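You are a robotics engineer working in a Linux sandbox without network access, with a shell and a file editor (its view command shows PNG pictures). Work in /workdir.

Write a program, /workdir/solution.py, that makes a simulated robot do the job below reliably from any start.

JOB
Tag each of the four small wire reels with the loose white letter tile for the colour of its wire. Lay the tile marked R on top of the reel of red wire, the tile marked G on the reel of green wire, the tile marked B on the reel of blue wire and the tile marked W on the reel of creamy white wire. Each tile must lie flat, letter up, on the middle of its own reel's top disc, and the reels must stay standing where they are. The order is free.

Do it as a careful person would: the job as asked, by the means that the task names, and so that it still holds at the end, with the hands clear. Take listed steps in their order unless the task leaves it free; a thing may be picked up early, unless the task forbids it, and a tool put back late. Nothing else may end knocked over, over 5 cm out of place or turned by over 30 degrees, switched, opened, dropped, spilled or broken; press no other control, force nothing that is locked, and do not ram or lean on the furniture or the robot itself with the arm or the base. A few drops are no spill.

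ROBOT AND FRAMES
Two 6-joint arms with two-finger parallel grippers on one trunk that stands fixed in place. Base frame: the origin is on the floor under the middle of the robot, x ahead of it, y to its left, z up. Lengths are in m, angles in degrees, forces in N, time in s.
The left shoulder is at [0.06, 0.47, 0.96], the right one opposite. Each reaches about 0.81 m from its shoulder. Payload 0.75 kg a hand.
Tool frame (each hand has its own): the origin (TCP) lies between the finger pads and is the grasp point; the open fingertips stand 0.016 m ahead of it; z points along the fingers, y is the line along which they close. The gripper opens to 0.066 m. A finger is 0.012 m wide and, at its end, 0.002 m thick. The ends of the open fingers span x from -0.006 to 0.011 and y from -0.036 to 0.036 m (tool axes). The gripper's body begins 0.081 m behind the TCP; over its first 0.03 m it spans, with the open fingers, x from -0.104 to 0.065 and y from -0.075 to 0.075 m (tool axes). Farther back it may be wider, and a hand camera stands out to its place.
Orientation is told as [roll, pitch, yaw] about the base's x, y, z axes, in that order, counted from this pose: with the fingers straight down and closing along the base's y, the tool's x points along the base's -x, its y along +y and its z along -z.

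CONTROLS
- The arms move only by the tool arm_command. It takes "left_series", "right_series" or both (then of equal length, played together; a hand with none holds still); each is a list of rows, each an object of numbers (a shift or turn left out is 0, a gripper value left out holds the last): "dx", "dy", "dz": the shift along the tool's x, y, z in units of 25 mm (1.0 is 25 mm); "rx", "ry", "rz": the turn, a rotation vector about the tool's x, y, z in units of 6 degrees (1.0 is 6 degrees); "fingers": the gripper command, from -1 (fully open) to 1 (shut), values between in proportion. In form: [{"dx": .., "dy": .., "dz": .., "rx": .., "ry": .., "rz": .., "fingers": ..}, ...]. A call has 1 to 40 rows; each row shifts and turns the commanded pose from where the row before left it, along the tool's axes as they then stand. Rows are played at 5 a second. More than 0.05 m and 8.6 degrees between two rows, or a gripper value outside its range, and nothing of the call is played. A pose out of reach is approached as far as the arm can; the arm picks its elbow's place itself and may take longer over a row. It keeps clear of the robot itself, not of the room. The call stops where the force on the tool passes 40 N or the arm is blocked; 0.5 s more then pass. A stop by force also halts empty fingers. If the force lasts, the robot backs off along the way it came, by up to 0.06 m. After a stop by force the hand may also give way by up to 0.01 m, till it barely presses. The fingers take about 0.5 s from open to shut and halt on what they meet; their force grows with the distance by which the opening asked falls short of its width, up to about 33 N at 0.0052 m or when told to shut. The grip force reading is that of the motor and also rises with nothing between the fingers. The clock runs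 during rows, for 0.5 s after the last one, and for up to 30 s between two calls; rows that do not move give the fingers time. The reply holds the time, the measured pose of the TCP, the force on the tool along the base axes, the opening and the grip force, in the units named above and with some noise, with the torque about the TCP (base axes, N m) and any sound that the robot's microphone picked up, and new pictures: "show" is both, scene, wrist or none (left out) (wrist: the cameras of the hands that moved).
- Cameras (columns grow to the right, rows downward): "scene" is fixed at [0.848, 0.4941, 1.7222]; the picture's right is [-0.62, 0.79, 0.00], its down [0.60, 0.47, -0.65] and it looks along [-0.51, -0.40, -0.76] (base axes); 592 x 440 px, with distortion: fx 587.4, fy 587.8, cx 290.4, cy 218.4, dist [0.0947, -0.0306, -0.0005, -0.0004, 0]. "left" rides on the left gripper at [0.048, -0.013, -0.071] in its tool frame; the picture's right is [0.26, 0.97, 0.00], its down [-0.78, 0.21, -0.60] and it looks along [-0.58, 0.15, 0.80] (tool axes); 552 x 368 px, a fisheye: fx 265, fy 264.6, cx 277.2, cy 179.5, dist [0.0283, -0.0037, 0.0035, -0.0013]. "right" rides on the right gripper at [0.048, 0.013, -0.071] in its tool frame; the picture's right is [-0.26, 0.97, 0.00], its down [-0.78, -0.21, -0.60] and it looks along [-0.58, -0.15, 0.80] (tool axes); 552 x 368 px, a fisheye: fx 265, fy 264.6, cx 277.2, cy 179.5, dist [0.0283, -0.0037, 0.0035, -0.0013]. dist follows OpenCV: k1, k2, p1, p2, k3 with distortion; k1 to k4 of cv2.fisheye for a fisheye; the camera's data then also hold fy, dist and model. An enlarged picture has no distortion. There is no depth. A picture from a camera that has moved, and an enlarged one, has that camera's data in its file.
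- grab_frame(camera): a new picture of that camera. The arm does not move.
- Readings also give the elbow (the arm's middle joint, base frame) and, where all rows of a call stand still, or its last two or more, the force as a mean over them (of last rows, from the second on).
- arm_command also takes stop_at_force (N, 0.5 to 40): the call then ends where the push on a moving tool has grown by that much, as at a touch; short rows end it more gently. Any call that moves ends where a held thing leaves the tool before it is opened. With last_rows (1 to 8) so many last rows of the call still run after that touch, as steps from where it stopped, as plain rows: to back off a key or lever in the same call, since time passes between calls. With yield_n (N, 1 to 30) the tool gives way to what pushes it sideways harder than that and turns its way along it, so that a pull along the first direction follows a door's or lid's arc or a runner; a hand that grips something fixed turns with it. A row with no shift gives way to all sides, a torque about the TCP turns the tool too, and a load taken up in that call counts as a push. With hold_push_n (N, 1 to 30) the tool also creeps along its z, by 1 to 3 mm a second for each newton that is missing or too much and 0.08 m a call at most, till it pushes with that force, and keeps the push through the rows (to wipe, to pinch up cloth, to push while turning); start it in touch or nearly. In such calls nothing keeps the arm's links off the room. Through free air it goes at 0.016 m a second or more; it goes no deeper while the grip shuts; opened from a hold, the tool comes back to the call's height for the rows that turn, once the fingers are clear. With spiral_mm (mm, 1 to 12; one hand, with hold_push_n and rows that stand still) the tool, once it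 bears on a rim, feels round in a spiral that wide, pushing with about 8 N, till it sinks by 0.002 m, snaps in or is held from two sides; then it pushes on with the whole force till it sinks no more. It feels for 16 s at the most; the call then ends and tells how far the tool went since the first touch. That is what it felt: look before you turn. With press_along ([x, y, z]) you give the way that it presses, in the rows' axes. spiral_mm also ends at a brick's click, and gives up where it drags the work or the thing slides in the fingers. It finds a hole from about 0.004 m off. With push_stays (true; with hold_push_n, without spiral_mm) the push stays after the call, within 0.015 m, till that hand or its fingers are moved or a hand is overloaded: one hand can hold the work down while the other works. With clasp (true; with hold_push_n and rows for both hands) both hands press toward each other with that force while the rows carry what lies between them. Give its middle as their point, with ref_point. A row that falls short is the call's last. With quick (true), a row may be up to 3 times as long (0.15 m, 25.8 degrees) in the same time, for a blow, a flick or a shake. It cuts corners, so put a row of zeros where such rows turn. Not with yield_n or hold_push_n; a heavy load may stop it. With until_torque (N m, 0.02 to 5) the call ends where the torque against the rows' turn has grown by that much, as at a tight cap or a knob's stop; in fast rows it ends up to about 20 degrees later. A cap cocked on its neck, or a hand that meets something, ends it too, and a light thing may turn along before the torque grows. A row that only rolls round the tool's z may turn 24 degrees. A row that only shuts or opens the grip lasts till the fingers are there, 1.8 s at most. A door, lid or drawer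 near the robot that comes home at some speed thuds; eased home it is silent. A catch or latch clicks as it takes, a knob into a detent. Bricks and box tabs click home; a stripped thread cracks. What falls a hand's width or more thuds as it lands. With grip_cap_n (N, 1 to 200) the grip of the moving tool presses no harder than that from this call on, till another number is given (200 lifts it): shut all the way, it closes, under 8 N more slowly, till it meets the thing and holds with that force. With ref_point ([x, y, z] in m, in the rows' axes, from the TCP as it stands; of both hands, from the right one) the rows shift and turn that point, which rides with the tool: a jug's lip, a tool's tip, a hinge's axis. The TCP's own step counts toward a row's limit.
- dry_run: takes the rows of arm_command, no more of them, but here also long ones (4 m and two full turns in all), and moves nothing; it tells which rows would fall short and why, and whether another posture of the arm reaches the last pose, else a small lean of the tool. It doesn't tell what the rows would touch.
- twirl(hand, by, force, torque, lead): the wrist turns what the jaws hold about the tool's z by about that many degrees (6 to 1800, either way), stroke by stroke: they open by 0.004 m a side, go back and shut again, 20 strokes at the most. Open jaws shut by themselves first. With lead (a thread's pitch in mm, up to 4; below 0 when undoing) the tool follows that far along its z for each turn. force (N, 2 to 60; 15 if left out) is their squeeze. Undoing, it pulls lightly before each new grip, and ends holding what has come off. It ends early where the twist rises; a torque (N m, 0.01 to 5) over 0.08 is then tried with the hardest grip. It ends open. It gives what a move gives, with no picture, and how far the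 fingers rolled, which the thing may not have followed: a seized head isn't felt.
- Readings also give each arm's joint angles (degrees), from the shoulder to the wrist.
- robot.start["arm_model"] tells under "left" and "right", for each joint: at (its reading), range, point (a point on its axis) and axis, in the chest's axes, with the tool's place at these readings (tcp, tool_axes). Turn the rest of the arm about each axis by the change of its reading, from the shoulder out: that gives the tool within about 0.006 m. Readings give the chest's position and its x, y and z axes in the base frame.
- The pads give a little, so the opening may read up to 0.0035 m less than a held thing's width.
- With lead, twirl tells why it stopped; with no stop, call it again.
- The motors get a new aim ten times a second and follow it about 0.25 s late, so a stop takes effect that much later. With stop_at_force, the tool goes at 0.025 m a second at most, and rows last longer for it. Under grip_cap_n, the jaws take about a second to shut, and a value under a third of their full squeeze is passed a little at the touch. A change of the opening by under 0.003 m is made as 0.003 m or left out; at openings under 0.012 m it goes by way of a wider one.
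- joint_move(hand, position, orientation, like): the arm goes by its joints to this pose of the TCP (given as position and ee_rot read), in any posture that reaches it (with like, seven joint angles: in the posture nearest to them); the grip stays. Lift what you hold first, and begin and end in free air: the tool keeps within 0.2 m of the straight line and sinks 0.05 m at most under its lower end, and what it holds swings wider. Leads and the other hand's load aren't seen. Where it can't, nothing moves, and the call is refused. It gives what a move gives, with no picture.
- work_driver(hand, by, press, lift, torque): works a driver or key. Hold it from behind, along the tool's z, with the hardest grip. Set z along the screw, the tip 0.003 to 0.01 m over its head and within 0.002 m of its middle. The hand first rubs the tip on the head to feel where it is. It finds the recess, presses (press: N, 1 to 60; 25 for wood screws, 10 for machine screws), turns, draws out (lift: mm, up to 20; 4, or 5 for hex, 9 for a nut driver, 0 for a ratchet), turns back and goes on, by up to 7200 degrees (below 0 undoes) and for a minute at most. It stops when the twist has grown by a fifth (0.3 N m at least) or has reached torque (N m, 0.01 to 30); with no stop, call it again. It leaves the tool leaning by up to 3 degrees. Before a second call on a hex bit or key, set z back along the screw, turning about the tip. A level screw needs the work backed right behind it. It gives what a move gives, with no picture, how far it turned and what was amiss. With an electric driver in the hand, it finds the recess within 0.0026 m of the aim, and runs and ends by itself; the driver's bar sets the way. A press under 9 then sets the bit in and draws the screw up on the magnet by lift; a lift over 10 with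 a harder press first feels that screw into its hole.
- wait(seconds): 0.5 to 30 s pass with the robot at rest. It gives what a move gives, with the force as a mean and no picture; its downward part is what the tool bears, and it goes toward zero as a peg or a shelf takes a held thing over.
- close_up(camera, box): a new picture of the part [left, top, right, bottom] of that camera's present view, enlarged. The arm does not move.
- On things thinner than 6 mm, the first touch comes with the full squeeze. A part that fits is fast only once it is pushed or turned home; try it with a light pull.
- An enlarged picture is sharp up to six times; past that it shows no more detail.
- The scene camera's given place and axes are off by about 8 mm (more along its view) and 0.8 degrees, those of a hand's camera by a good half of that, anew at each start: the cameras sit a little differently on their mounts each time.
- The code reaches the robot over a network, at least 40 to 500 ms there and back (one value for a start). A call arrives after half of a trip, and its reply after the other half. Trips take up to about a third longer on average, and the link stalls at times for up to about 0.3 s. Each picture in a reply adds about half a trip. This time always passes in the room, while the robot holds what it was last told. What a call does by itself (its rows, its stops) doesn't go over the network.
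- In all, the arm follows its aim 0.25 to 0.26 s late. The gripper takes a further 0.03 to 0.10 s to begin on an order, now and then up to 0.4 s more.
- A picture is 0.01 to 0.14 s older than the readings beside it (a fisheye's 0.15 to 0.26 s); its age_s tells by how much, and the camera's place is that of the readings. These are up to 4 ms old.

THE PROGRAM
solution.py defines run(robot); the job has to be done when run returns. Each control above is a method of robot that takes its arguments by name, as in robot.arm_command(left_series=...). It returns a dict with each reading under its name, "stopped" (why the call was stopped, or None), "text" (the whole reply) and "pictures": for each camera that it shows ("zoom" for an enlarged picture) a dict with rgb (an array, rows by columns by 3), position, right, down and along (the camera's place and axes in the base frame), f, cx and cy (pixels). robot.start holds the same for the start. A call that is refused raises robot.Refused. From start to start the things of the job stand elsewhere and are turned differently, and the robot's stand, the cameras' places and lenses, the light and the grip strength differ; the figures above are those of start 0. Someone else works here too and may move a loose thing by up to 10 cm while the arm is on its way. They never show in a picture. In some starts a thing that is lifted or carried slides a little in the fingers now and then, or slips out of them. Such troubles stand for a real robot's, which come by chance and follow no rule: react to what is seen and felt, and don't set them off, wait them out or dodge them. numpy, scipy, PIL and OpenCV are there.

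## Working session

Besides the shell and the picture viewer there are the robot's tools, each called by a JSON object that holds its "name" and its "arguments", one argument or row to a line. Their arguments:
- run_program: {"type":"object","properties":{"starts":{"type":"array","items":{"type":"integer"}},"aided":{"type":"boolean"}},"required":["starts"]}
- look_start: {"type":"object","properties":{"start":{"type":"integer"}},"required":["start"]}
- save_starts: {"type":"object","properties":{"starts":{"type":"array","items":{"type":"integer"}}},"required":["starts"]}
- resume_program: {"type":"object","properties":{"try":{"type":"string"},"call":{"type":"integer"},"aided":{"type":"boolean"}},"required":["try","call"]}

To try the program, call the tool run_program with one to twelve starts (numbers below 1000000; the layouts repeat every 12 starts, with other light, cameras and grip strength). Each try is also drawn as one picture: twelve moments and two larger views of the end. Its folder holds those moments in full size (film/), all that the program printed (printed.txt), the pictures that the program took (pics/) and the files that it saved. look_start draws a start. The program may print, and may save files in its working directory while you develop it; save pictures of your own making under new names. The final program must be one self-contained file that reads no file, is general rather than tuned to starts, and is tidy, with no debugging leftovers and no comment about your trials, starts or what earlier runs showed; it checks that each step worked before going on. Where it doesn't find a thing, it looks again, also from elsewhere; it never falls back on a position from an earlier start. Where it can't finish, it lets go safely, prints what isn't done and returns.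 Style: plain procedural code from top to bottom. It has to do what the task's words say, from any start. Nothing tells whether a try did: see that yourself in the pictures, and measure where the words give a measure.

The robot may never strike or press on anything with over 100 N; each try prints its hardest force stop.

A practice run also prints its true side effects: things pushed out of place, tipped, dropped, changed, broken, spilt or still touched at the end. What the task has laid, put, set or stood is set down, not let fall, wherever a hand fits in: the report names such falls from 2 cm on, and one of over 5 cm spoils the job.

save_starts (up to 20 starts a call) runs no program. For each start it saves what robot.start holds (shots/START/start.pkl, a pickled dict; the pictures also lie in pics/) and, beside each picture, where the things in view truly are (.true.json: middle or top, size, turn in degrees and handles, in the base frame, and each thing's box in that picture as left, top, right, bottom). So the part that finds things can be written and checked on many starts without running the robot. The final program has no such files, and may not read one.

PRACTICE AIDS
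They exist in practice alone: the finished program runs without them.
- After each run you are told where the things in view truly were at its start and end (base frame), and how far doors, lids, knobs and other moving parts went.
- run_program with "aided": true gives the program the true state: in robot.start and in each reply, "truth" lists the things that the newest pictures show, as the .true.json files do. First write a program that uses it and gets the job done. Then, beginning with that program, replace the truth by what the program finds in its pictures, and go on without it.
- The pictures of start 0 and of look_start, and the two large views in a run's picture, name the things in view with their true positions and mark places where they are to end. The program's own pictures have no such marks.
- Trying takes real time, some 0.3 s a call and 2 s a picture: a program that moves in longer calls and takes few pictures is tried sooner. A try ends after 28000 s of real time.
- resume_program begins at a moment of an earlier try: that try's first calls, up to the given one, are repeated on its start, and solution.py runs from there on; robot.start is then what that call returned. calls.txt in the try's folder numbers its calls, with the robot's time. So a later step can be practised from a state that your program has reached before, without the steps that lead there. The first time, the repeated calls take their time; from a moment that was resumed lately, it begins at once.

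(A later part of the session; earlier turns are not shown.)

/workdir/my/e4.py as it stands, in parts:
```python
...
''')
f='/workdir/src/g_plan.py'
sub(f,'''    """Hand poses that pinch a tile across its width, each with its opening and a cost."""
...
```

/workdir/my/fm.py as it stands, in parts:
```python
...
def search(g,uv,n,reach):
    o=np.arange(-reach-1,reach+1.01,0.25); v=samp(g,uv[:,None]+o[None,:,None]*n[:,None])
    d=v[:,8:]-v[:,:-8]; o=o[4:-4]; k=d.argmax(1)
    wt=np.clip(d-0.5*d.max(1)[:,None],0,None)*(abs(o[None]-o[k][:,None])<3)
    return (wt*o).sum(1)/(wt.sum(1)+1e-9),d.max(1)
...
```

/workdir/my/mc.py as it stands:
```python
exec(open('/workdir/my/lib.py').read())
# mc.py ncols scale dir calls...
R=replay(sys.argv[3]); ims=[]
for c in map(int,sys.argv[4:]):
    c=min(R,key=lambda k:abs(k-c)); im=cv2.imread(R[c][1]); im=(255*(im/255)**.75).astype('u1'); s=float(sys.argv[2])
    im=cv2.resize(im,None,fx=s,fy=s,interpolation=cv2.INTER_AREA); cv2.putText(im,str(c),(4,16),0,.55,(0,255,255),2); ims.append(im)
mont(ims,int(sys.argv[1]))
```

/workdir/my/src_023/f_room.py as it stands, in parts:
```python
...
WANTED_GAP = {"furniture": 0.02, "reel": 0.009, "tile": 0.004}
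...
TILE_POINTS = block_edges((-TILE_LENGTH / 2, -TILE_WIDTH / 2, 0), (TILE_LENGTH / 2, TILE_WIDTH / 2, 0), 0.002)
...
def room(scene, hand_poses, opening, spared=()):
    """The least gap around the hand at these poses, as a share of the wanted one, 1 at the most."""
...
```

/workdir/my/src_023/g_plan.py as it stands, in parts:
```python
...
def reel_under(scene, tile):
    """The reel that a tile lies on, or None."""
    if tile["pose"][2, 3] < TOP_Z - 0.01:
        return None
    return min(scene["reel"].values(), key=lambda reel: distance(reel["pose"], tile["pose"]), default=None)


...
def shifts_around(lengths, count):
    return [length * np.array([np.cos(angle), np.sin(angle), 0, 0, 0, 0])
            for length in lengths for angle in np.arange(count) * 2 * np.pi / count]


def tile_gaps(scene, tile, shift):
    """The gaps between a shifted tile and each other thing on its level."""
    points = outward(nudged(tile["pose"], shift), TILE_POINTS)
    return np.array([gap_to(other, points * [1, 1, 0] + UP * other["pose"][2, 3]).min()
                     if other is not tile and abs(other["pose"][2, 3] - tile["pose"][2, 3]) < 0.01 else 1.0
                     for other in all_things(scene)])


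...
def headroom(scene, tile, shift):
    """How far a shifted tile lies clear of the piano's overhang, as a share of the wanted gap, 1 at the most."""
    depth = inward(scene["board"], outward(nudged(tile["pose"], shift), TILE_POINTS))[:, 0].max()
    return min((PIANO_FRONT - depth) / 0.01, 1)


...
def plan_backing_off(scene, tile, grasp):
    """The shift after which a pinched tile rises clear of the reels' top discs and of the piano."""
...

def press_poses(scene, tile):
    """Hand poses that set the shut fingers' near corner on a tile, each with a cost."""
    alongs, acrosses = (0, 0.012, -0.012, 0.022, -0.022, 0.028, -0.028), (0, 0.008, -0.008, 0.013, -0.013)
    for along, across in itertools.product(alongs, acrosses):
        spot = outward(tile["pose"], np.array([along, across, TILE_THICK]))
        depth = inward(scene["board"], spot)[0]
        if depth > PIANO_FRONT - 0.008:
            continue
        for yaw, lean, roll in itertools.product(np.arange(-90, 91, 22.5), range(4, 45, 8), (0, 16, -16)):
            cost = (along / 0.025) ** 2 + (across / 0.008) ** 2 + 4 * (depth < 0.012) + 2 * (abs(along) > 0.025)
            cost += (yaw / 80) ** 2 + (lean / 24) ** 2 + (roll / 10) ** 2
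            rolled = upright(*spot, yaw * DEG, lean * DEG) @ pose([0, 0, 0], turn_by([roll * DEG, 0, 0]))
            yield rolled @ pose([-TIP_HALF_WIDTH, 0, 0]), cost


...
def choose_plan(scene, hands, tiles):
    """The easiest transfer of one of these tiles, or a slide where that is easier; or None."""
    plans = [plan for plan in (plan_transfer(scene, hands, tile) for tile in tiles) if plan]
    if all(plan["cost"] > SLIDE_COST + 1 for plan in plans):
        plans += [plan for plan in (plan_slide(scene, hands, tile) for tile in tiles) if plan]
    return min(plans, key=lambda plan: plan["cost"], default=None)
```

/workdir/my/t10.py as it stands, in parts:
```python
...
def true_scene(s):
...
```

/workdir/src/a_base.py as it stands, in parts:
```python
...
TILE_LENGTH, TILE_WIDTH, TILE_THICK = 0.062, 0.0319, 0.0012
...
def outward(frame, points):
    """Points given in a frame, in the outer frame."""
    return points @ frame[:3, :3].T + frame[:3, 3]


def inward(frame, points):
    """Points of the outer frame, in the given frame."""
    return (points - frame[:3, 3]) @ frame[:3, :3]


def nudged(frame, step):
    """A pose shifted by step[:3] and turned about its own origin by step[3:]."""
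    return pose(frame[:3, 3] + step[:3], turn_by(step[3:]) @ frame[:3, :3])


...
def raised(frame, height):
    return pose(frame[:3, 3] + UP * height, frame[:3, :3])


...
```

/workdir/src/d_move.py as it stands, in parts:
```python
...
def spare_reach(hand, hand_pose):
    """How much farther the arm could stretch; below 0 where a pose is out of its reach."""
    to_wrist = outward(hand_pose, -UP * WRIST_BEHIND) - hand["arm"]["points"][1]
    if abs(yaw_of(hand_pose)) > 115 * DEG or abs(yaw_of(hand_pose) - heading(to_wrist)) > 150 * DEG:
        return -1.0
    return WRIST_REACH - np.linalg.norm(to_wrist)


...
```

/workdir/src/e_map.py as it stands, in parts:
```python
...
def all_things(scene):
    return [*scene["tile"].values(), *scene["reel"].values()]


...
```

View /workdir/runs/025_start162/film.png

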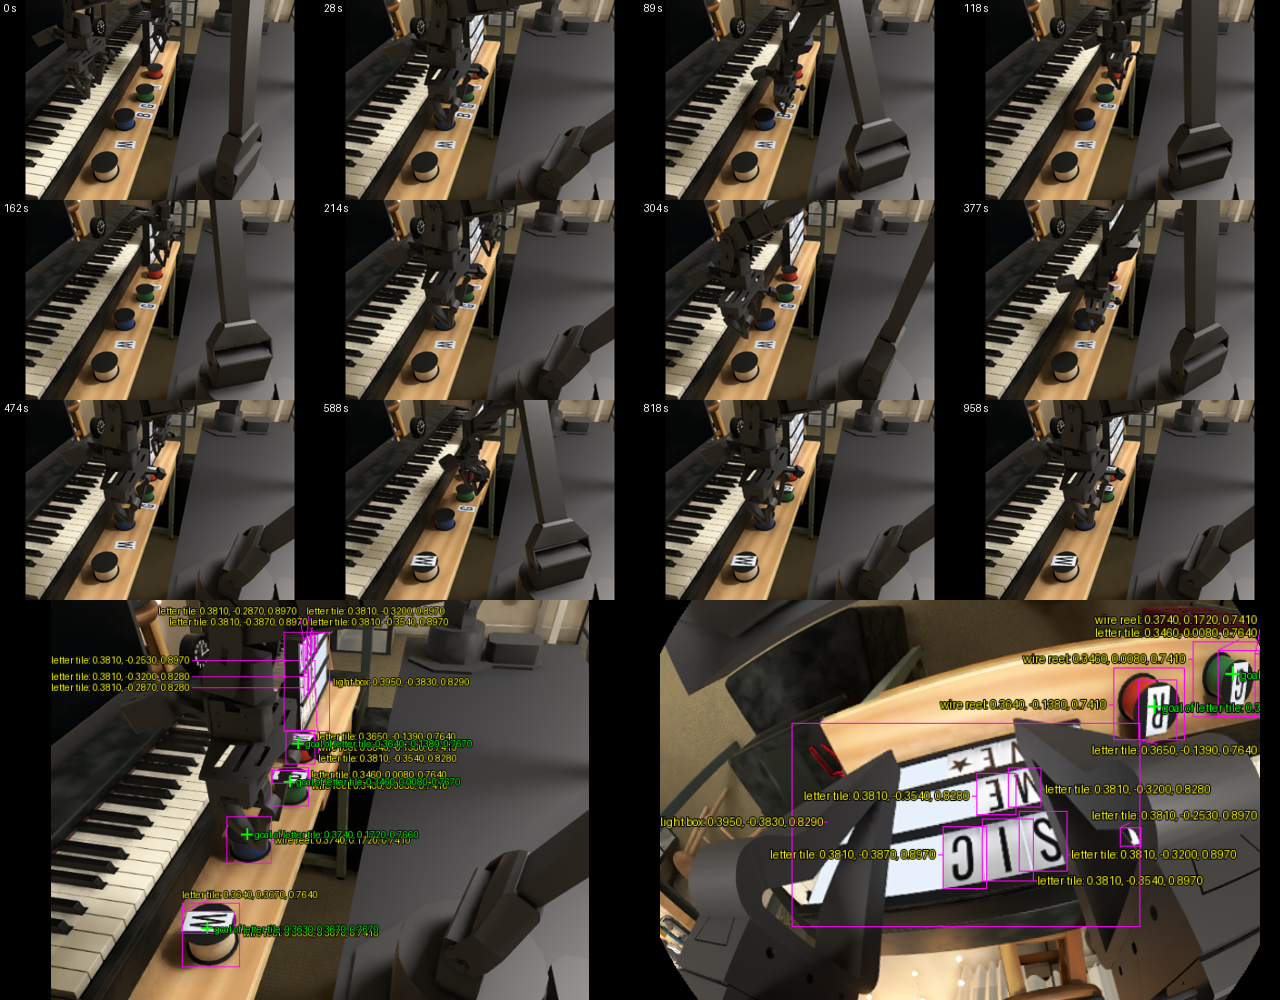

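```bash
cd /workdir; awk '{n=substr($1,2)+0} n>=22 && n<=46' runs/025_start162/log.txt | cut -c1-420; sed -n 30,46p runs/025_start162/calls.txt | cut -c1-260; python3 my/mc.py 3 0.75 runs/025_start162 34 41 45; cat my/t21.py
```

```text
#22 look left rG:1.00/18 rB:0.73/10 tB:1.00/35 tW:1.00/18 tG:1.00/17 rW:0.96/12 [-2.9, -1.8, -2.4, 0.8, -2.5, 0.5] [1.1, 1.8, -0.9, -2.9, -0.2, 3.3]
#22 plan B left 0.3041 (0.4212 0.5095 6 0.044 None)
#25 track tB:1.00/35/96 tG:1.00/21/71 rB:0.83/20/65 rG:0.99/30/67 [0.4, 0.2, 0.4, -0.2, -0.3, -0.1]
#25 down 0.052 [0.6, -0.4, 53.2, -0.4, -0.3, 0.1] [-5.1, 6.0, 4.0]
#27 track tB:1.00/35/96 tG:1.00/18/62 rB:0.73/12/56 rG:0.98/14/45 [0.5, 0.0, 0.4, -0.1, -0.0, -0.0]
#27 down 0.035 [1.4, 0.8, 34.5, 0.1, -0.1, -0.2] [-5.6, 7.9, 5.2]
#29 track tB:1.00/35/96 tG:1.00/18/59 rB:0.64/3/44 rG:0.97/11/33 [0.5, -0.3, 0.2, -0.2, -0.3, 0.1]
#29 down 0.02 [1.3, -0.9, 20.4, -0.5, -0.4, -0.1] [-1.4, 3.1, 4.8]
#31 track tB:1.00/35/96 tG:1.00/18/52 rB:0.64/4/47 rG:0.96/8/27 [0.3, 0.1, 0.0, -0.2, -0.0, -0.0]
#31 down 0.01 [-0.2, 0.1, 9.0, -0.1, 0.1, -0.1] [-6.1, 7.2, 3.0]
#33 track tB:1.00/35/96 tG:1.00/18/48 rB:0.60/3/47 rG:1.00/3/18 [-0.3, -0.4, 0.0, -0.1, -0.1, -0.0]
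#33 down 0.004 [-0.4, 1.5, 4.4, 0.3, 0.3, 0.5] [-6.6, 9.4, 5.5]
#35 track tB:1.00/35/96 tG:1.00/18/46 rB:0.57/3/44 rG:1.00/2/17 [0.5, 0.3, 0.4, -0.0, 0.0, 0.0]
#35 down -0.0025 [0.7, -1.5, -0.9, -0.3, -0.1, 0.0] [-2.8, 5.6, 6.0]
#36 shut 0.0315
#36 shut 0.0315
#36 shut 0.0315
#41 STOPPED stopped in row 1 (left hand): the held thing left the tool; the commanded pose is now the measured one | clock: 104.8 left_position: [0.3206, 0.1177, 0.7907] left_ee_rot: [-0.6, -3.7, 0.4] left_force: [-3.0, 4.9, -0.2] left_mean force: [0.68, -0.13, -8.42] left_torque: [-0.3, -0.17, 0.02] left_gripper_width: 0.0112 left_grip_force: 0.0 left_joint angles: [54.7, 30.5, 0.0, 100.8, -3.8, 46.1, 57.6] left_ 0.
#41 held 0 0 0 [0.0, 0.0, 0.0, 0.0, 0.0, 0.0] None
#41 look left rG:0.99/36 tG:1.00/35 tW:1.00/18 rW:0.99/27 [-3.4, -2.1, -1.7, 1.1, -2.5, 0.5] [1.1, 1.5, -0.8, -2.8, -0.3, 3.2]
#41 placed False 0.0112
#46 look left rG:1.00/36 rW:0.94/37 rB:0.82/30 tG:1.00/35 tR:1.00/35 tW:1.00/34 [-2.5, -1.2, -2.3, 0.8, -2.4, 0.7] [1.1, 1.5, -0.8, -2.7, -0.3, 3.2]
30 90.7 s arm_command
31 91.6 s arm_command
32 92.6 s arm_command
33 93.4 s arm_command
34 94.8 s arm_command
35 95.7 s arm_command
36 98.8 s arm_command
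37 100.5 s arm_command
38 101.6 s arm_command
39 102.6 s arm_command
40 103.7 s arm_command
41 104.8 s arm_command
42 108.1 s arm_command
43 109.5 s arm_command
44 110.6 s arm_command
45 112.9 s arm_command
46 113.7 s arm_command
import re,glob,sys,numpy as np
n=0
for d in sorted(glob.glob('runs/0*')):
    try: L=open(d+'/log.txt').read().split('\n')
    except: continue
    if not any(' MAP ' in l for l in L): continue
    n+=1
    prev=None; acted=set(); slip=0
    for l in L:
        w=l.split()
        if len(w)<2: continue
        if w[1]=='plan': cur=w[2]; sl='None)' not in l and 'None' not in l
        if w[1]=='slid' or (w[1]=='shut' and float(w[2])>.02): acted.add('t'+cur)
        if w[1]=='STOPPED' and 'left the tool' in l:
            m=re.search(r'\((left|right) hand',l).group(1); p=re.search(m+r'_position: (\[[^\]]*\])',l)
            print('   slip',d,w[0],p and p.group(1))
        if w[1]=='MAP':
            M={a:(float(x),float(y)) for a,q,x,y in re.findall(r'([tr][RGBW])(\??)\(([-\d.]+),([-\d.]+)',l) if not q}
            e=float(w[w.index('edge')+1]) if 'edge' in w else 0
            if prev:
                for k in M:
                    if k in prev and k not in acted:
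                        v=np.subtract(M[k],prev[k])
                        if np.linalg.norm(v)>.012: print('MOVE',d,w[0],k,np.round(v*1000),round(np.linalg.norm(v)*1000),'depth %.0f->%.0f'%((prev[k][0]-e)*1000,(M[k][0]-e)*1000))
            prev={**(prev or {}),**M}; acted=set(k for k in acted if k not in M)
print(n)
```

View /workdir/my/v.png

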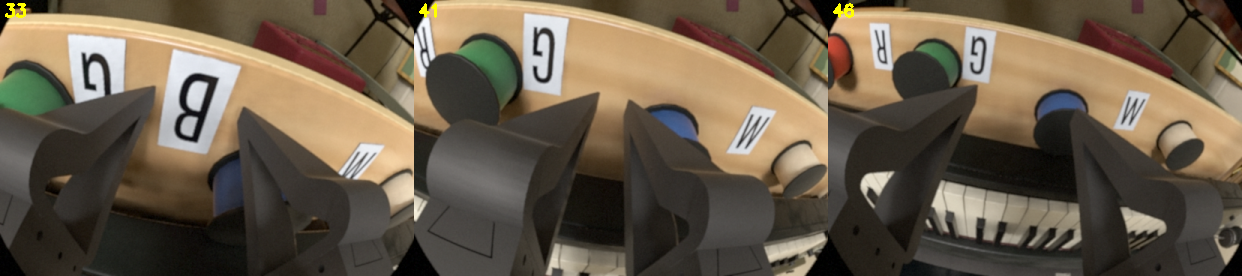

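```bash
cd /workdir; cat > my/t39.py <<'E'
import re,glob,sys,ast,numpy as np
n=0; picks=0; starts_with=0
for d in sorted(glob.glob('runs/0*')):
    try: L=open(d+'/log.txt').read().split('\n')
    except: continue
    if not any(' MAP ' in l for l in L): continue
    n+=1; pend=None; M={}; k=0; had=0
    for l in L:
        w=l.split()
        if len(w)<2: continue
        if w[1]=='plan': cur=w[2]; pl=l
        if w[1]=='placed': picks+=1; k+=1
        if w[1]=='STOPPED' and 'left the tool' in l:
            m=re.search(r'\((left|right) hand',l).group(1); p=re.search(m+r'_position: (\[[^\]]*\])',l); r=re.search(m+r'_ee_rot: (\[[^\]]*\])',l)
            if p: pend=(w[0],m,ast.literal_eval(p.group(1)),r and ast.literal_eval(r.group(1)),cur,M.get(cur),k); had=1
        if w[1]=='MAP':
            M={a:(float(x),float(y),t,q) for a,q,x,y,t in re.findall(r't([RGBW])(\??)\(([-\d.]+),([-\d.]+),([^)]*)\)',l)}
            e=float(w[w.index('edge')+1]) if 'edge' in w else 0
            if pend:
                c,m,p,r,cur_,was,k_=pend; now=M.get(cur_)
                if was and now: print(d[5:],c,m[0],cur_,'pick#',k_,'h %.0f'%((p[2]-.016-.72)*1e3),'rot',r,'depth was %.0f hand %.0f'%((was[0]-e)*1e3,(p[0]-e)*1e3),'landed dx %.0f dy %.0f'%((now[0]-p[0])*1e3,(now[1]-p[1])*1e3),was[2],'->',now[2],now[3])
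                pend=None
    starts_with+=had
print(n,picks,starts_with)
E
python3 my/t39.py
```

```text
013_start100 #232 l B pick# 3 h 55 rot [-1.3, -5.9, 0.6] depth was 42 hand 31 landed dx -4 dy 0 1 -> 0 
013_start102 #37 l B pick# 0 h 41 rot [-0.2, -3.2, 0.3] depth was 40 hand 33 landed dx 4 dy 2 -0 -> 0 
014_start108 #41 l B pick# 0 h 41 rot [1.3, -16.3, 0.6] depth was 41 hand 23 landed dx -1 dy -3 0 -> 10 
014_start109 #72 l W pick# 1 h 25 rot [-0.5, -5.7, -48.9] depth was 36 hand 34 landed dx 0 dy 3 129 -> 130 
014_start109 #201 l B pick# 4 h 28 rot [-0.2, -6.4, -76.0] depth was 43 hand 33 landed dx 3 dy -2 -77 -> -78 
014_start111 #100 l B pick# 1 h 26 rot [1.9, -13.5, -3.6] depth was 54 hand 47 landed dx 3 dy 5 -1 -> 1 
016_start121 #80 l W pick# 1 h 54 rot [-1.0, -6.6, -14.9] depth was 34 hand 76 landed dx 1 dy 4 129 -> 164 ?
016_start126 #79 l W pick# 1 h 54 rot [-0.6, -10.3, 10.2] depth was 60 hand 63 landed dx -0 dy -5 -171 -> -171 
016_start129 #74 l G pick# 1 h 41 rot [-0.4, -9.6, -3.7] depth was 46 hand 20 landed dx 8 dy 1 0 -> 2 
018_start121 #165 l B pick# 1 h 13 rot [0.1, -6.4, -76.5] depth was 41 hand 37 landed dx 0 dy 3 -78 -> -78 
022_start121 #74 l W pick# 1 h 55 rot [-0.6, -6.1, -48.9] depth was 35 hand 37 landed dx -4 dy 7 130 -> 131 
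022_start121 #237 l B pick# 5 h 54 rot [-0.5, -6.5, -1.1] depth was 40 hand 93 landed dx -5 dy 3 -77 -> -2^ 
022_start123 #167 l W pick# 2 h 53 rot [0.4, -7.2, 29.0] depth was 38 hand 44 landed dx 7 dy 6 40 -> -5 
022_start135 #101 l W pick# 1 h 11 rot [0.3, -6.6, 37.7] depth was 35 hand 32 landed dx 5 dy -1 41 -> 42 
022_start137 #190 l B pick# 4 h 10 rot [2.2, -13.2, -7.3] depth was 64 hand 57 landed dx 6 dy 4 -3 -> -2 
022_start137 #218 l B pick# 5 h 41 rot [2.3, -14.0, -7.0] depth was 63 hand 57 landed dx 4 dy 4 -2 -> -2 
022_start140 #39 l B pick# 0 h 36 rot [-2.4, -17.6, 1.4] depth was 41 hand 14 landed dx 19 dy 3 0 -> -1 
023_start149 #120 l W pick# 2 h 52 rot [2.0, -7.3, -10.0] depth was 41 hand 80 landed dx 9 dy -1 -29 -> -7^ 
025_start162 #41 l B pick# 0 h 55 rot [-0.6, -3.7, 0.4] depth was 38 hand 35 landed dx -1 dy -2 0 -> -175 ?
025_start162 #136 l W pick# 1 h 15 rot [0.4, -9.9, 10.9] depth was 57 hand 58 landed dx -3 dy -5 -170 -> -170 
83 374 16
```

```bash
cd /workdir; cat src/f_room.py; grep -n "^[A-Z_, ]* = " src/a_base.py; cat my/t22.py; python3 my/t38.py 025; python3 my/t38.py 022 023
```

```text
# ------------------------------------------------------------------ room for the hand

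# The robot's own stand.
STAND_FRONT, STAND_Z = 0.21, 0.84
# The hand's body as blocks: x from and to, half the width, height above the tips from and to.
HAND_BLOCKS = [(-0.033, 0.033, 0.076, 0.089, 0.125), (0.02, 0.068, 0.04, 0.08, 0.125),
               (-0.106, -0.033, 0.028, 0.107, 0.14), (-0.12, 0.045, 0.045, 0.125, 0.22)]
# The gaps that the hand likes to keep.
WANTED_GAP = {"furniture": 0.02, "reel": 0.009, "tile": 0.004}


def block_edges(low, high, spacing=0.015):
    """Points along the twelve edges of a block."""
    corners = np.array(list(itertools.product(*zip(low, high))))
    return np.vstack([np.linspace(first, second, int(np.linalg.norm(second - first) / spacing) + 2)
                      for first, second in itertools.combinations(corners, 2) if np.sum(first != second) == 1])


BODY_POINTS = np.vstack([block_edges((x_from, -half, -top), (x_to, half, -bottom))
                         for x_from, x_to, half, bottom, top in HAND_BLOCKS])
TILE_POINTS = block_edges((-TILE_LENGTH / 2, -TILE_WIDTH / 2, 0), (TILE_LENGTH / 2, TILE_WIDTH / 2, 0), 0.002)


@functools.lru_cache
def hand_points(opening):
    heights = [*np.arange(0, 0.056, 0.0025), 0.065, 0.075, 0.089]
    sections = [finger_section(height, opening, side) for height in heights for side in (-1, 1)]
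    return np.vstack([BODY_POINTS] + [np.linspace(section[:2], section[2:], 5).reshape(-1, 3) for section in sections])


def outside(*overhangs):
    """The distance to a block, from how far a point lies beyond each of its faces; below 0 inside."""
    overhangs = np.array(overhangs)
    return np.linalg.norm(np.maximum(overhangs, 0), axis=0) + np.minimum(overhangs.max(axis=0), 0)


def gap_to(thing, points):
    x, y, z = inward(thing["pose"], points).T
    if thing["kind"] == "reel":
        return outside(np.hypot(x, y) - REEL_RADIUS, z - REEL_HEIGHT)
    return outside(abs(x) - TILE_LENGTH / 2, abs(y) - TILE_WIDTH / 2, z - TILE_THICK)


def furniture_gap(scene, points):
    x, y, z = inward(scene["board"], points).T
    gaps = [outside(front - x, z - height) for front, height in PIANO_STEPS]
    gaps += [outside(BOX_FRONT - x, y - scene["box"], z - BOX_HEIGHT),
             outside(points[:, 0] - STAND_FRONT, points[:, 2] - STAND_Z)]
    return np.min(gaps)


def room(scene, hand_poses, opening, spared=()):
    """The least gap around the hand at these poses, as a share of the wanted one, 1 at the most."""
    points = np.vstack([outward(hand_pose, hand_points(opening)) for hand_pose in hand_poses])
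    shares = [1, furniture_gap(scene, points) / WANTED_GAP["furniture"]]
    low = points[points[:, 2] < TOP_Z + 0.02]
    shares += [gap_to(thing, low).min() / WANTED_GAP[thing["kind"]] for thing in all_things(scene)
               if len(low) and not any(thing is other for other in spared)]
    return min(shares)

17:DEG = np.pi / 180
18:UP = np.array([0.0, 0.0, 1.0])
19:FINGERS_DOWN = np.diag([-1.0, 1.0, -1.0])
22:BOARD_Z, EDGE_HEIGHT = 0.72, 0.007
23:TILE_LENGTH, TILE_WIDTH, TILE_THICK = 0.062, 0.0319, 0.0012
24:REEL_RADIUS, REEL_HEIGHT, DISC_THICK, WIRE_RADIUS = 0.0343, 0.043, 0.003, 0.030
25:TOP_Z = BOARD_Z + REEL_HEIGHT
29:PIANO_FRONT, PIANO_GAP = 0.134, 0.022
30:PIANO_STEPS = [(PIANO_FRONT, 0.092), (0.148, 0.108), (0.198, 0.122)]
31:BOX_FRONT, BOX_HEIGHT = 0.091, 0.225
34:TIP_AHEAD, FULL_OPENING = 0.016, 0.066
35:TIP_HALF_WIDTH, TIP_THICK = 0.005, 0.0016
36:FLARE_NEAR, FLARE_FAR, FLARE_OUT, FLARE_IN = 0.198, 0.360, 0.439, 0.0985
exec(open('/workdir/my/t20.py').read().split("if __name__")[0])
def case(seed):
    rng=np.random.default_rng(seed); s=seed%12; scene,hands=true_scene(s)
    n=rng.choice(list('RGBW')); t=scene['tile'][n]
    for m in 'RGBW':
        if m!=n and rng.random()<.5: del scene['tile'][m]
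    for _ in range(1000):
        a=rng.uniform(0,2*np.pi); sh=rng.uniform(.05,.1)*np.array([np.cos(a),np.sin(a),0,0,0,0])
        P=nudged(t['pose'],sh); pts=inward(scene['board'],outward(P,TILE_POINTS))
        if pts[:,0].min()>0.0 and tile_gaps(scene,t,sh).min()>0.003 and not np.any((pts[:,0]>.093)&(pts[:,1]<scene['box'])): 
            if all(tile_gaps(scene,t,sh*k).min()>-1 for k in (.5,)): t['pose']=P; break
    return scene,hands,n
def solve1(scene,hands,n):
    out=[];log=[]
    for _ in range(7):
        t=scene['tile'][n]
        p=choose_plan(scene,hands,[t])
        if (not p or p['cost']>12) and len(scene['tile'])>1:
            for m in list(scene['tile']):
                if m!=n: del scene['tile'][m]
            continue
        if not p: log.append((t['pose'],None)); return False,out,log
        log.append((t['pose'],p)); g=p['pose']; pts=outward(g,hand_points(p['opening']))
        out.append('%s c%.1f y%.0f l%.0f r%.0f furn%.0f reel%.0f %s'%(p['hand']['side'][0],p['cost'],yaw_of(g)/DEG,lean_of(g)/DEG,np.arcsin(g[2,1])/DEG,1e3*furniture_gap(scene,pts),1e3*min(gap_to(r,pts).min() for r in scene['reel'].values()),'' if p['shift'] is None else (p['shift'][:2]*1e3).round()))
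        if p['shift'] is None: return True,out,log
        t['pose']=nudged(t['pose'],p['shift']*.9)
    return False,out,log
if __name__=='__main__':
    seeds=range(int(sys.argv[2]),int(sys.argv[3])) if sys.argv[2]!='-' else list(map(int,sys.argv[3:]))
    ims=[]; bad=[]; t0=time.time(); steps=[]; D=[]
    for seed in seeds:
        scene,hands,n=case(seed); t1=time.time()
        near=inward(scene['board'],outward(scene['tile'][n]['pose'],TILE_POINTS))[:,0].min()
        ok,out,log=solve1(scene,hands,n); steps.append(len(out)); D.append(near)
        if not ok or len(out)>3 or sys.argv[2]=='-':
            print(seed,n,'OK' if ok else 'FAIL','near %.0f'%(near*1e3),'yaw %.0f'%(wrapped(heading(log[0][0][:3,0]),np.pi)/DEG),'t%.0f'%(time.time()-t1),' | '.join(out),flush=True)
        if (not ok and near<.128) or sys.argv[2]=='-':
            ims.append(picture(scene,log)); cv2.putText(ims[-1],str(seed),(5,20),0,0.7,(0,0,0),2)
        if not ok: bad.append(seed)
    print('bad',len(bad),bad,np.bincount(steps),time.time()-t0,'near hist',np.histogram(D,np.arange(0,.2,.02))[0])
    if ims: mont(ims[:14],2,sys.argv[1])
radial -1.1 -0.5 11 short by [-5. -2. -0.  1.  6.] share>8mm 0.0
radial 0 0.5 1 short by [-5. -5. -5. -5. -5.] share>8mm 0.0
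radial 0.5 1.1 4 short by [-2. -0.  1.  1.  2.] share>8mm 0.0
radial -1.1 -0.5 23 short by [-4.  1.  4.  7.  8.] share>8mm 0.0
radial -0.5 0 8 short by [-1. 15. 51. 55. 58.] share>8mm 0.5
radial 0 0.5 2 short by [-5. -4. -4. -4. -3.] share>8mm 0.0
radial 0.5 1.1 11 short by [-4. -1.  0.  1.  2.] share>8mm 0.0
  rad -0.5 L 50 short 50 lean 29 dz -1.4 end z -1.3 023_start153#194
  rad -0.5 L 50 short 53 lean 44 dz -0.9 end z -0.5 023_start153#225
  rad -0.5 L 50 short 28 lean 44 dz 0.2 end z -0.4 023_start153#256
  rad -0.5 L 90 short 58 lean 20 dz -0.4 end z -1.4 023_start153#286
```

```bash
cd /workdir; rm -rf my/src_025; cp -r src my/src_025; cat > solution.py <<'E'
import cv2
def run(robot):
    print(robot.start["text"][:600])
    for k in range(3):
        r = robot.grab_frame(camera="left")
        cv2.imwrite("probe_%d.png" % k, r["pictures"]["left"]["rgb"][:, :, ::-1])
        r = robot.wait(seconds=0.5)
        print(r["text"][:400], r["stopped"])
E
```

```text
(no output)
```

{"name": "resume_program", "arguments": {
  "try": "025_start162",
  "call": 40
}}

```text
start 162: the program ran to its end; ended at 108 s after 6 calls; force stops 0; side effects: spare letter b on the floor; spare letter b was dropped, not set down; picture: runs/026_start162/film.png
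truly, at the start (base frame, m): letter tile middle [0.33, -0.07, 0.721], turned -90.0 degrees; wire reel middle [0.346, -0.162, 0.741], turned -39.0 degrees; letter tile middle [0.325, 0.061, 0.721], turned -89.0 degrees; wire reel middle [0.346, 0.01, 0.741], turned 74.0 degrees; letter tile middle [0.325, 0.115, 0.721], turned -90.0 degrees; wire reel middle [0.374, 0.172, 0.741], turned 93.0 degrees; letter tile middle [0.345, 0.262, 0.721], turned 100.0 degrees; wire reel middle [0.363, 0.367, 0.741], turned 85.0 degrees; piano great c key middle [0.497, 0.303, 0.819], turned to -0.0 degrees (shut 0.0, open 3.0); piano great d key middle [0.499, 0.277, 0.819], turned to -0.0 degrees (shut 0.0, open 3.0); piano contra b key middle [0.496, 0.321, 0.819], turned to -0.0 degrees (shut 0.0, open 3.0); piano great e key middle [0.497, 0.251, 0.819], turned to -0.0 degrees (shut 0.0, open 3.0); piano contra a key middle [0.497, 0.347, 0.819], turned to -0.0 degrees (shut 0.0, open 3.0); piano great f key middle [0.496, 0.232, 0.819], turned to -0.0 degrees (shut 0.0, open 3.0); piano great c sharp key middle [0.533, 0.291, 0.827], turned to -0.0 degrees (shut 0.0, open 3.0); piano contra g key middle [0.497, 0.372, 0.819], turned to -0.0 degrees (shut 0.0, open 3.0)
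truly, at the end (base frame, m): letter tile middle [0.33, -0.07, 0.721], turned -90.0 degrees; wire reel middle [0.346, -0.162, 0.741], turned -39.0 degrees; letter tile middle [0.325, 0.061, 0.721], turned -89.0 degrees; wire reel middle [0.346, 0.01, 0.741], turned 74.0 degrees; wire reel middle [0.374, 0.172, 0.741], turned 93.0 degrees; letter tile middle [0.345, 0.262, 0.721], turned 100.0 degrees; wire reel middle [0.363, 0.367, 0.741], turned 85.0 degrees; letter tile middle [0.381, -0.354, 0.897], turned -90.0 degrees; letter tile middle [0.381, -0.387, 0.897], turned -90.0 degrees; letter tile middle [0.381, -0.32, 0.897], turned -90.0 degrees; letter tile middle [0.381, -0.287, 0.897], turned -90.0 degrees; piano small d key middle [0.499, 0.112, 0.819], turned to -0.0 degrees (shut 0.0, open 3.0); piano small c key middle [0.497, 0.138, 0.819], turned to -0.0 degrees (shut 0.0, open 3.0); piano small e key middle [0.497, 0.086, 0.819], turned to -0.0 degrees (shut 0.0, open 3.0); piano great b key middle [0.496, 0.157, 0.819], turned to -0.0 degrees (shut 0.0, open 3.0); piano small f key middle [0.496, 0.068, 0.819], turned to -0.0 degrees (shut 0.0, open 3.0)
truly, parts that move: piano great c key turns from 0 (shut) to 3 (open) degrees: -0 at the start, -0 to -0 on the way, -0 at the end; piano great d key turns from 0 (shut) to 3 (open) degrees: -0 at the start, -0 to -0 on the way, -0 at the end; piano contra b key turns from 0 (shut) to 3 (open) degrees: -0 at the start, -0 to -0 on the way, -0 at the end; piano great e key turns from 0 (shut) to 3 (open) degrees: -0 at the start, -0 to -0 on the way, -0 at the end; piano contra a key turns from 0 (shut) to 3 (open) degrees: -0 at the start, -0 to -0 on the way, -0 at the end; piano great f key turns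 from 0 (shut) to 3 (open) degrees: -0 at the start, -0 to -0 on the way, -0 at the end; piano great c sharp key turns from 0 (shut) to 3 (open) degrees: -0 at the start, -0 to -0 on the way, -0 at the end; piano contra g key turns from 0 (shut) to 3 (open) degrees: -0 at the start, -0 to -0 on the way, -0 at the end
clock: 103.7
left_position: [0.3201, 0.1167, 0.79]
left_ee_rot: [-0.9, -3.6, 0.4]
left_force: [-1.4, 1.2, -9.0]
left_torque: [-0.28, -0.13, 0.1]
left_gripper_width: 0.0283
left_grip_force: 0.1
left_joint angles: [54.7, 30.6, 0.0, 100.9, -3.3, 45.8, 57.3]
left_elbow: [0.1781, 0.3031, 1.1879]
right_position: [0.2588, -0.3629, 0.9798]
right_ee_rot: [0.3, -0.7, -0.2]
right_force: [1.9, 1.5, -1.6]
right_torque: [0.04, 0.02, 0.01]
right_gripper_width: 0.066
right_grip_force: 0.0
right_joint angles: [28.4, -23.7, 0.0, 129.0, 0.0, 74.0, 28.6]
right_elbow: [0.002, -0.501, 1.259]
left joints allow a tur
clock: 105.1
left_position: [0.3207, 0.1166, 0.7915]
left_ee_rot: [-1.0, -3.8, 0.5]
left_force: [0.7, -1.3, -6.3]
left_mean force: [1.03, -1.08, -7.93]
left_torque: [0.16, 0.01, -0.05]
left_gripper_width: 0.0062
left_grip_force: 0.0
left_joint angles: [54.7, 30.4, 0.0, 100.8, -3.5, 45.9, 57.5]
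left_elbow: [0.1771, 0.3039, 1.1879]
right_position: [0.2588, -0.3629, 0.9799]
right_ee_rot: [0.3, -0.7,  None
clock: 106.5
left_position: [0.3211, 0.1162, 0.7922]
left_ee_rot: [-1.0, -3.8, 0.4]
left_force: [0.6, -0.2, -7.4]
left_mean force: [-0.11, 0.1, -7.26]
left_torque: [-0.13, -0.13, -0.07]
left_gripper_width: 0.0
left_grip_force: 5.4
left_joint angles: [54.7, 30.4, 0.0, 100.7, -3.5, 46.0, 57.4]
left_elbow: [0.177, 0.3038, 1.189]
right_position: [0.2588, -0.3629, 0.9799]
right_ee_rot: [0.3, -0.7, -0.2 None
clock: 107.8
left_position: [0.3213, 0.1159, 0.7926]
left_ee_rot: [-1.1, -3.8, 0.4]
left_force: [2.7, -4.2, -6.8]
left_mean force: [2.14, -3.28, -6.44]
left_torque: [0.07, -0.01, -0.05]
left_gripper_width: 0.0
left_grip_force: 5.4
left_joint angles: [54.7, 30.4, 0.0, 100.7, -3.5, 46.0, 57.4]
left_elbow: [0.177, 0.3038, 1.189]
right_position: [0.2588, -0.3629, 0.9799]
right_ee_rot: [0.3, -0.7, -0.2 None
```

```bash
cd /workdir; ls runs/026_start162 runs/026_start162/film; python3 - <<'E'
import cv2,numpy as np
d='runs/026_start162/'
ims=[cv2.imread(d+'probe_%d.png'%k) for k in range(2)]
cv2.imwrite('my/v.png',np.hstack(ims))
E
```

```text
runs/026_start162:
calls.txt
film
film.png
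pics
printed.txt
probe_0.png
probe_1.png
probe_2.png
solution.py

runs/026_start162/film:
00_0s.png
01_10s.png
02_21s.png
03_28s.png
04_44s.png
05_50s.png
06_77s.png
07_83s.png
08_89s.png
09_95s.png
10_106s.png
11_108s.png
```

View /workdir/my/v.png

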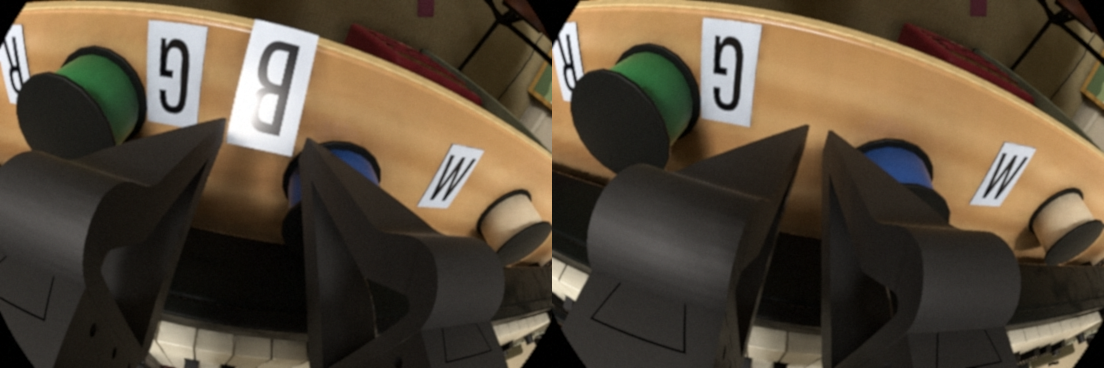

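```bash
cd /workdir; python3 - <<'E'
p='src/g_plan.py'; s=open(p).read()
s=s.replace('''def press_poses(scene, tile):''','''def plan_rising(scene, hand, tile, grasp, backing):
    """The further level shift that a tile makes while it rises.

    Where there is room to spare, it moves away from the board's edge, over which it could fall.
    """
    is_reel = np.array([thing["kind"] == "reel" for thing in all_things(scene)])
    spared = [tile, reel_under(scene, tile)]

    def cost(shift):
        margin = inward(scene["board"], outward(nudged(tile["pose"], backing + shift), TILE_POINTS))[:, 0].min()
        return max(0.035 - margin, 0) + np.linalg.norm(shift) / 4

    def roomy(shift, height):
        hand_pose = raised(nudged(grasp, shift), height)
        return (tile_gaps(scene, tile, shift)[is_reel].min() > WANTED_GAP["reel"] and headroom(scene, tile, shift) == 1
                and spare_reach(hand, hand_pose) > 0.015 and room(scene, [hand_pose], TILE_WIDTH, spared) == 1)

    return next(shift for shift in sorted([np.zeros(6)] + shifts_around((0.012, 0.024, 0.036), 16), key=cost)
                if not shift.any() or all(roomy(backing + share * shift, 0.012 + share * 0.04)
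                                          for share in (1, 0.75, 0.5, 0.25)))


def press_poses(scene, tile):''')
open(p,'w').write(s)
E
cat my/t20.py | head -50; cat my/lib.py | head -20
```

```text
exec(open('/workdir/my/t11.py').read().split("def solve")[0].replace("exec(open('/workdir/my/t10.py').read().split(\"","") if False else open('/workdir/my/t10.py').read().split("def solve")[0])
src=open('/workdir/my/t11.py').read(); exec(src[src.index('def picture'):src.index('def solve(scene')])
def case(seed):
    rng=np.random.default_rng(seed); s=seed%12; scene,hands=true_scene(s)
    start=pickle.load(open(f'/workdir/shots/{s}/start.pkl','rb'))
    for h in hands:
        h['lens']=view_of(start['pictures'][h['side']]); h['mount']=inverse(read_hand(start,h['side']))@h['lens']['pose']
    n=rng.choice(list('RGBW')); t=scene['tile'][n]
    for m in 'RGBW':
        if m!=n and rng.random()<.5: del scene['tile'][m]
    for _ in range(1000):
        a=rng.uniform(0,2*np.pi); sh=rng.uniform(.03,.1)*np.array([np.cos(a),np.sin(a),0,0,0,0]); sh[5]=rng.choice([0,rng.uniform(-1.5,1.5)])
        P=nudged(t['pose'],sh); x=inward(scene['board'],P[:3,3])[0]; pts=inward(scene['board'],outward(P,TILE_POINTS))
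        if .012<x<.136 and tile_gaps(scene,t,sh).min()>0 and not np.any((pts[:,0]>.093)&(pts[:,1]<scene['box'])): break
    t['pose']=P
    return scene,hands,n
def solve1(scene,hands,n):
    out=[];log=[]
    for _ in range(6):
        p=choose_plan(scene,hands,[scene['tile'][m] for m in scene['tile'] if m==n] )
        if not p and len(scene['tile'])>1:
            for m in list(scene['tile']):
                if m!=n: del scene['tile'][m]
            continue
        t=scene['tile'][n]
        if not p: log.append((t['pose'],None)); return False,out,log
        log.append((t['pose'],p)); g=p['pose']; pts=outward(g,hand_points(p['opening']))
        out.append('%s c%.1f y%.0f l%.0f furn%.0f reel%.0f %s'%(p['hand']['side'][0],p['cost'],yaw_of(g)/DEG,lean_of(g)/DEG,1e3*furniture_gap(scene,pts),1e3*min(gap_to(r,pts).min() for r in scene['reel'].values()),'' if p['shift'] is None else (p['shift'][:2]*1e3).round()))
        if p['shift'] is None: return True,out,log
        t['pose']=nudged(t['pose'],p['shift']*.85)
    return False,out,log
if __name__=='__main__':
    seeds=range(int(sys.argv[2]),int(sys.argv[3])) if sys.argv[2]!='-' else list(map(int,sys.argv[3:]))
    ims=[]; bad=[]; t0=time.time(); steps=[]
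    for seed in seeds:
        scene,hands,n=case(seed); t1=time.time(); ok,out,log=solve1(scene,hands,n); steps.append(len(out))
        if not ok or len(out)>2 or any(float(o.split()[1][1:])>14 for o in out) or sys.argv[2]=='-':
            print(seed,n,'OK' if ok else 'FAIL',inward(scene['board'],log[0][0][:3,3])[:2].round(3),'t%.0f'%(time.time()-t1),' | '.join(out),flush=True)
        if not ok or sys.argv[2]=='-':
            ims.append(picture(scene,log)); cv2.putText(ims[-1],str(seed),(5,20),0,0.7,(0,0,0),2)
        if not ok: bad.append(seed)
    print('bad',bad,np.bincount(steps),time.time()-t0)
    if ims: mont(ims[:14],2,sys.argv[1])
import pickle,glob,time,sys,json
for f in sorted(glob.glob('/workdir/src/[a-y]_*.py')): exec(compile(open(f).read(),f,'exec'))
np.set_printoptions(precision=4,suppress=True,linewidth=200)
def draw(view,things,g=0.7):
    im=(255*(view['rgb'][:,:,::-1]/255)**g).astype('u1').copy()
    im[view['hidden']>0]=im[view['hidden']>0]*[1,0.7,1]
    reels=[t for t in things if t['kind']=='reel']
    for t in things:
        l,px,ac=outline(view,t,reels)
        if not len(px): continue
        m,c=find_edges(view,t['kind'],px,ac,2)
        for p,mm,cc in zip(px,m,c): cv2.circle(im,tuple(np.round(p*16).astype(int)),12,(0,255,0) if cc and abs(mm)<1 else (0,0,255),-1,16,4)
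        cv2.putText(im,'%s %.2f'%(t.get('name',''),t.get('match',0)),tuple(px.mean(0).astype(int)),0,0.4,(0,255,255),1)
    return im
def mont(ims,n,out='/workdir/my/v.png'):
    H=max(i.shape[0] for i in ims); W=max(i.shape[1] for i in ims)
    ims=[cv2.copyMakeBorder(i,0,H-i.shape[0],0,W-i.shape[1],0) for i in ims]
    while len(ims)%n: ims.append(np.zeros_like(ims[0]))
    cv2.imwrite(out,np.vstack([np.hstack(ims[i:i+n]) for i in range(0,len(ims),n)]))
def read_hand(r,h):
```

```bash
cd /workdir; cat > my/t40.py <<'E'
exec(open('/workdir/my/t20.py').read().split("def case")[0])
tot=[]
for s in range(12):
    scene,hands=true_scene(s); out=[]
    for _ in range(10):
        if not scene['tile']: break
        p=choose_plan(scene,hands,list(scene['tile'].values()))
        if not p: out.append('none'); break
        t=p['tile']
        if p['shift'] is not None: t['pose']=nudged(t['pose'],p['shift']); continue
        b=plan_backing_off(scene,t,p['pose']); t0=time.time(); r=plan_rising(scene,p['hand'],t,p['pose'],b)
        m=lambda sh: inward(scene['board'],outward(nudged(t['pose'],sh),TILE_POINTS))[:,0].min()*1e3
        out.append('%s m%.0f->%.0f (%.0f,%.0f) %.1fs'%(t['name'],m(b),m(b+r),r[0]*1e3,r[1]*1e3,time.time()-t0)); tot.append((m(b),m(b+r)))
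        del scene['tile'][t['name']]
    print(s,' | '.join(out),flush=True)
tot=np.array(tot); print(np.histogram(tot[:,0],[-10,10,15,20,30,100])[0],np.histogram(tot[:,1],[-10,10,15,20,30,100])[0])
E
python3 my/t40.py
```

```text
0 B m9->42 (33,-14) 0.0s | R m14->38 (24,0) 0.0s | W m4->40 (36,0) 0.0s | G m11->35 (24,0) 0.0s
1 G m9->33 (24,0) 0.0s | W m3->36 (33,14) 0.0s | R m14->38 (24,0) 0.0s | B m15->39 (24,0) 0.0s
2 B m9->42 (33,-14) 0.0s | W m25->42 (17,17) 0.0s | R m14->38 (24,0) 0.0s | G m9->33 (24,0) 0.0s
3 R m58->58 (0,0) 0.0s | B m18->42 (24,0) 0.0s | W m11->35 (24,0) 0.0s | G m16->28 (11,5) 0.0s
4 W m18->35 (17,-17) 0.0s | R m6->42 (36,0) 0.0s | B m55->55 (0,0) 0.0s | G m9->33 (24,0) 0.0s
5 B m9->42 (33,-14) 0.0s | R m14->38 (24,0) 0.0s | W m3->39 (36,0) 0.0s | G m9->42 (33,14) 0.0s
6 B m9->42 (33,-14) 0.0s | W m27->39 (12,0) 0.0s | R m14->38 (24,0) 0.0s | G m9->33 (24,0) 0.0s
7 B m13->37 (24,0) 0.0s | W m39->39 (0,0) 0.0s | G m9->33 (24,0) 0.0s | R m28->40 (12,0) 0.0s
8 B m9->42 (33,-14) 0.0s | W m2->38 (36,0) 0.0s | G m9->33 (24,0) 0.0s | R m7->43 (36,0) 0.0s
9 W m12->36 (24,0) 0.0s | R m24->36 (12,0) 0.0s | G m9->33 (24,0) 0.0s | B m30->42 (12,0) 0.0s
10 B m9->42 (33,-14) 0.0s | G m9->33 (24,0) 0.0s | W m56->56 (0,0) 0.0s | R m2->38 (36,0) 0.0s
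11 G m9->31 (22,9) 0.0s | B m9->42 (33,-14) 0.0s | W m11->35 (24,0) 0.0s | R m45->45 (0,0) 0.0s
[24 10  4  4  6] [ 0  0  0  1 47]
```

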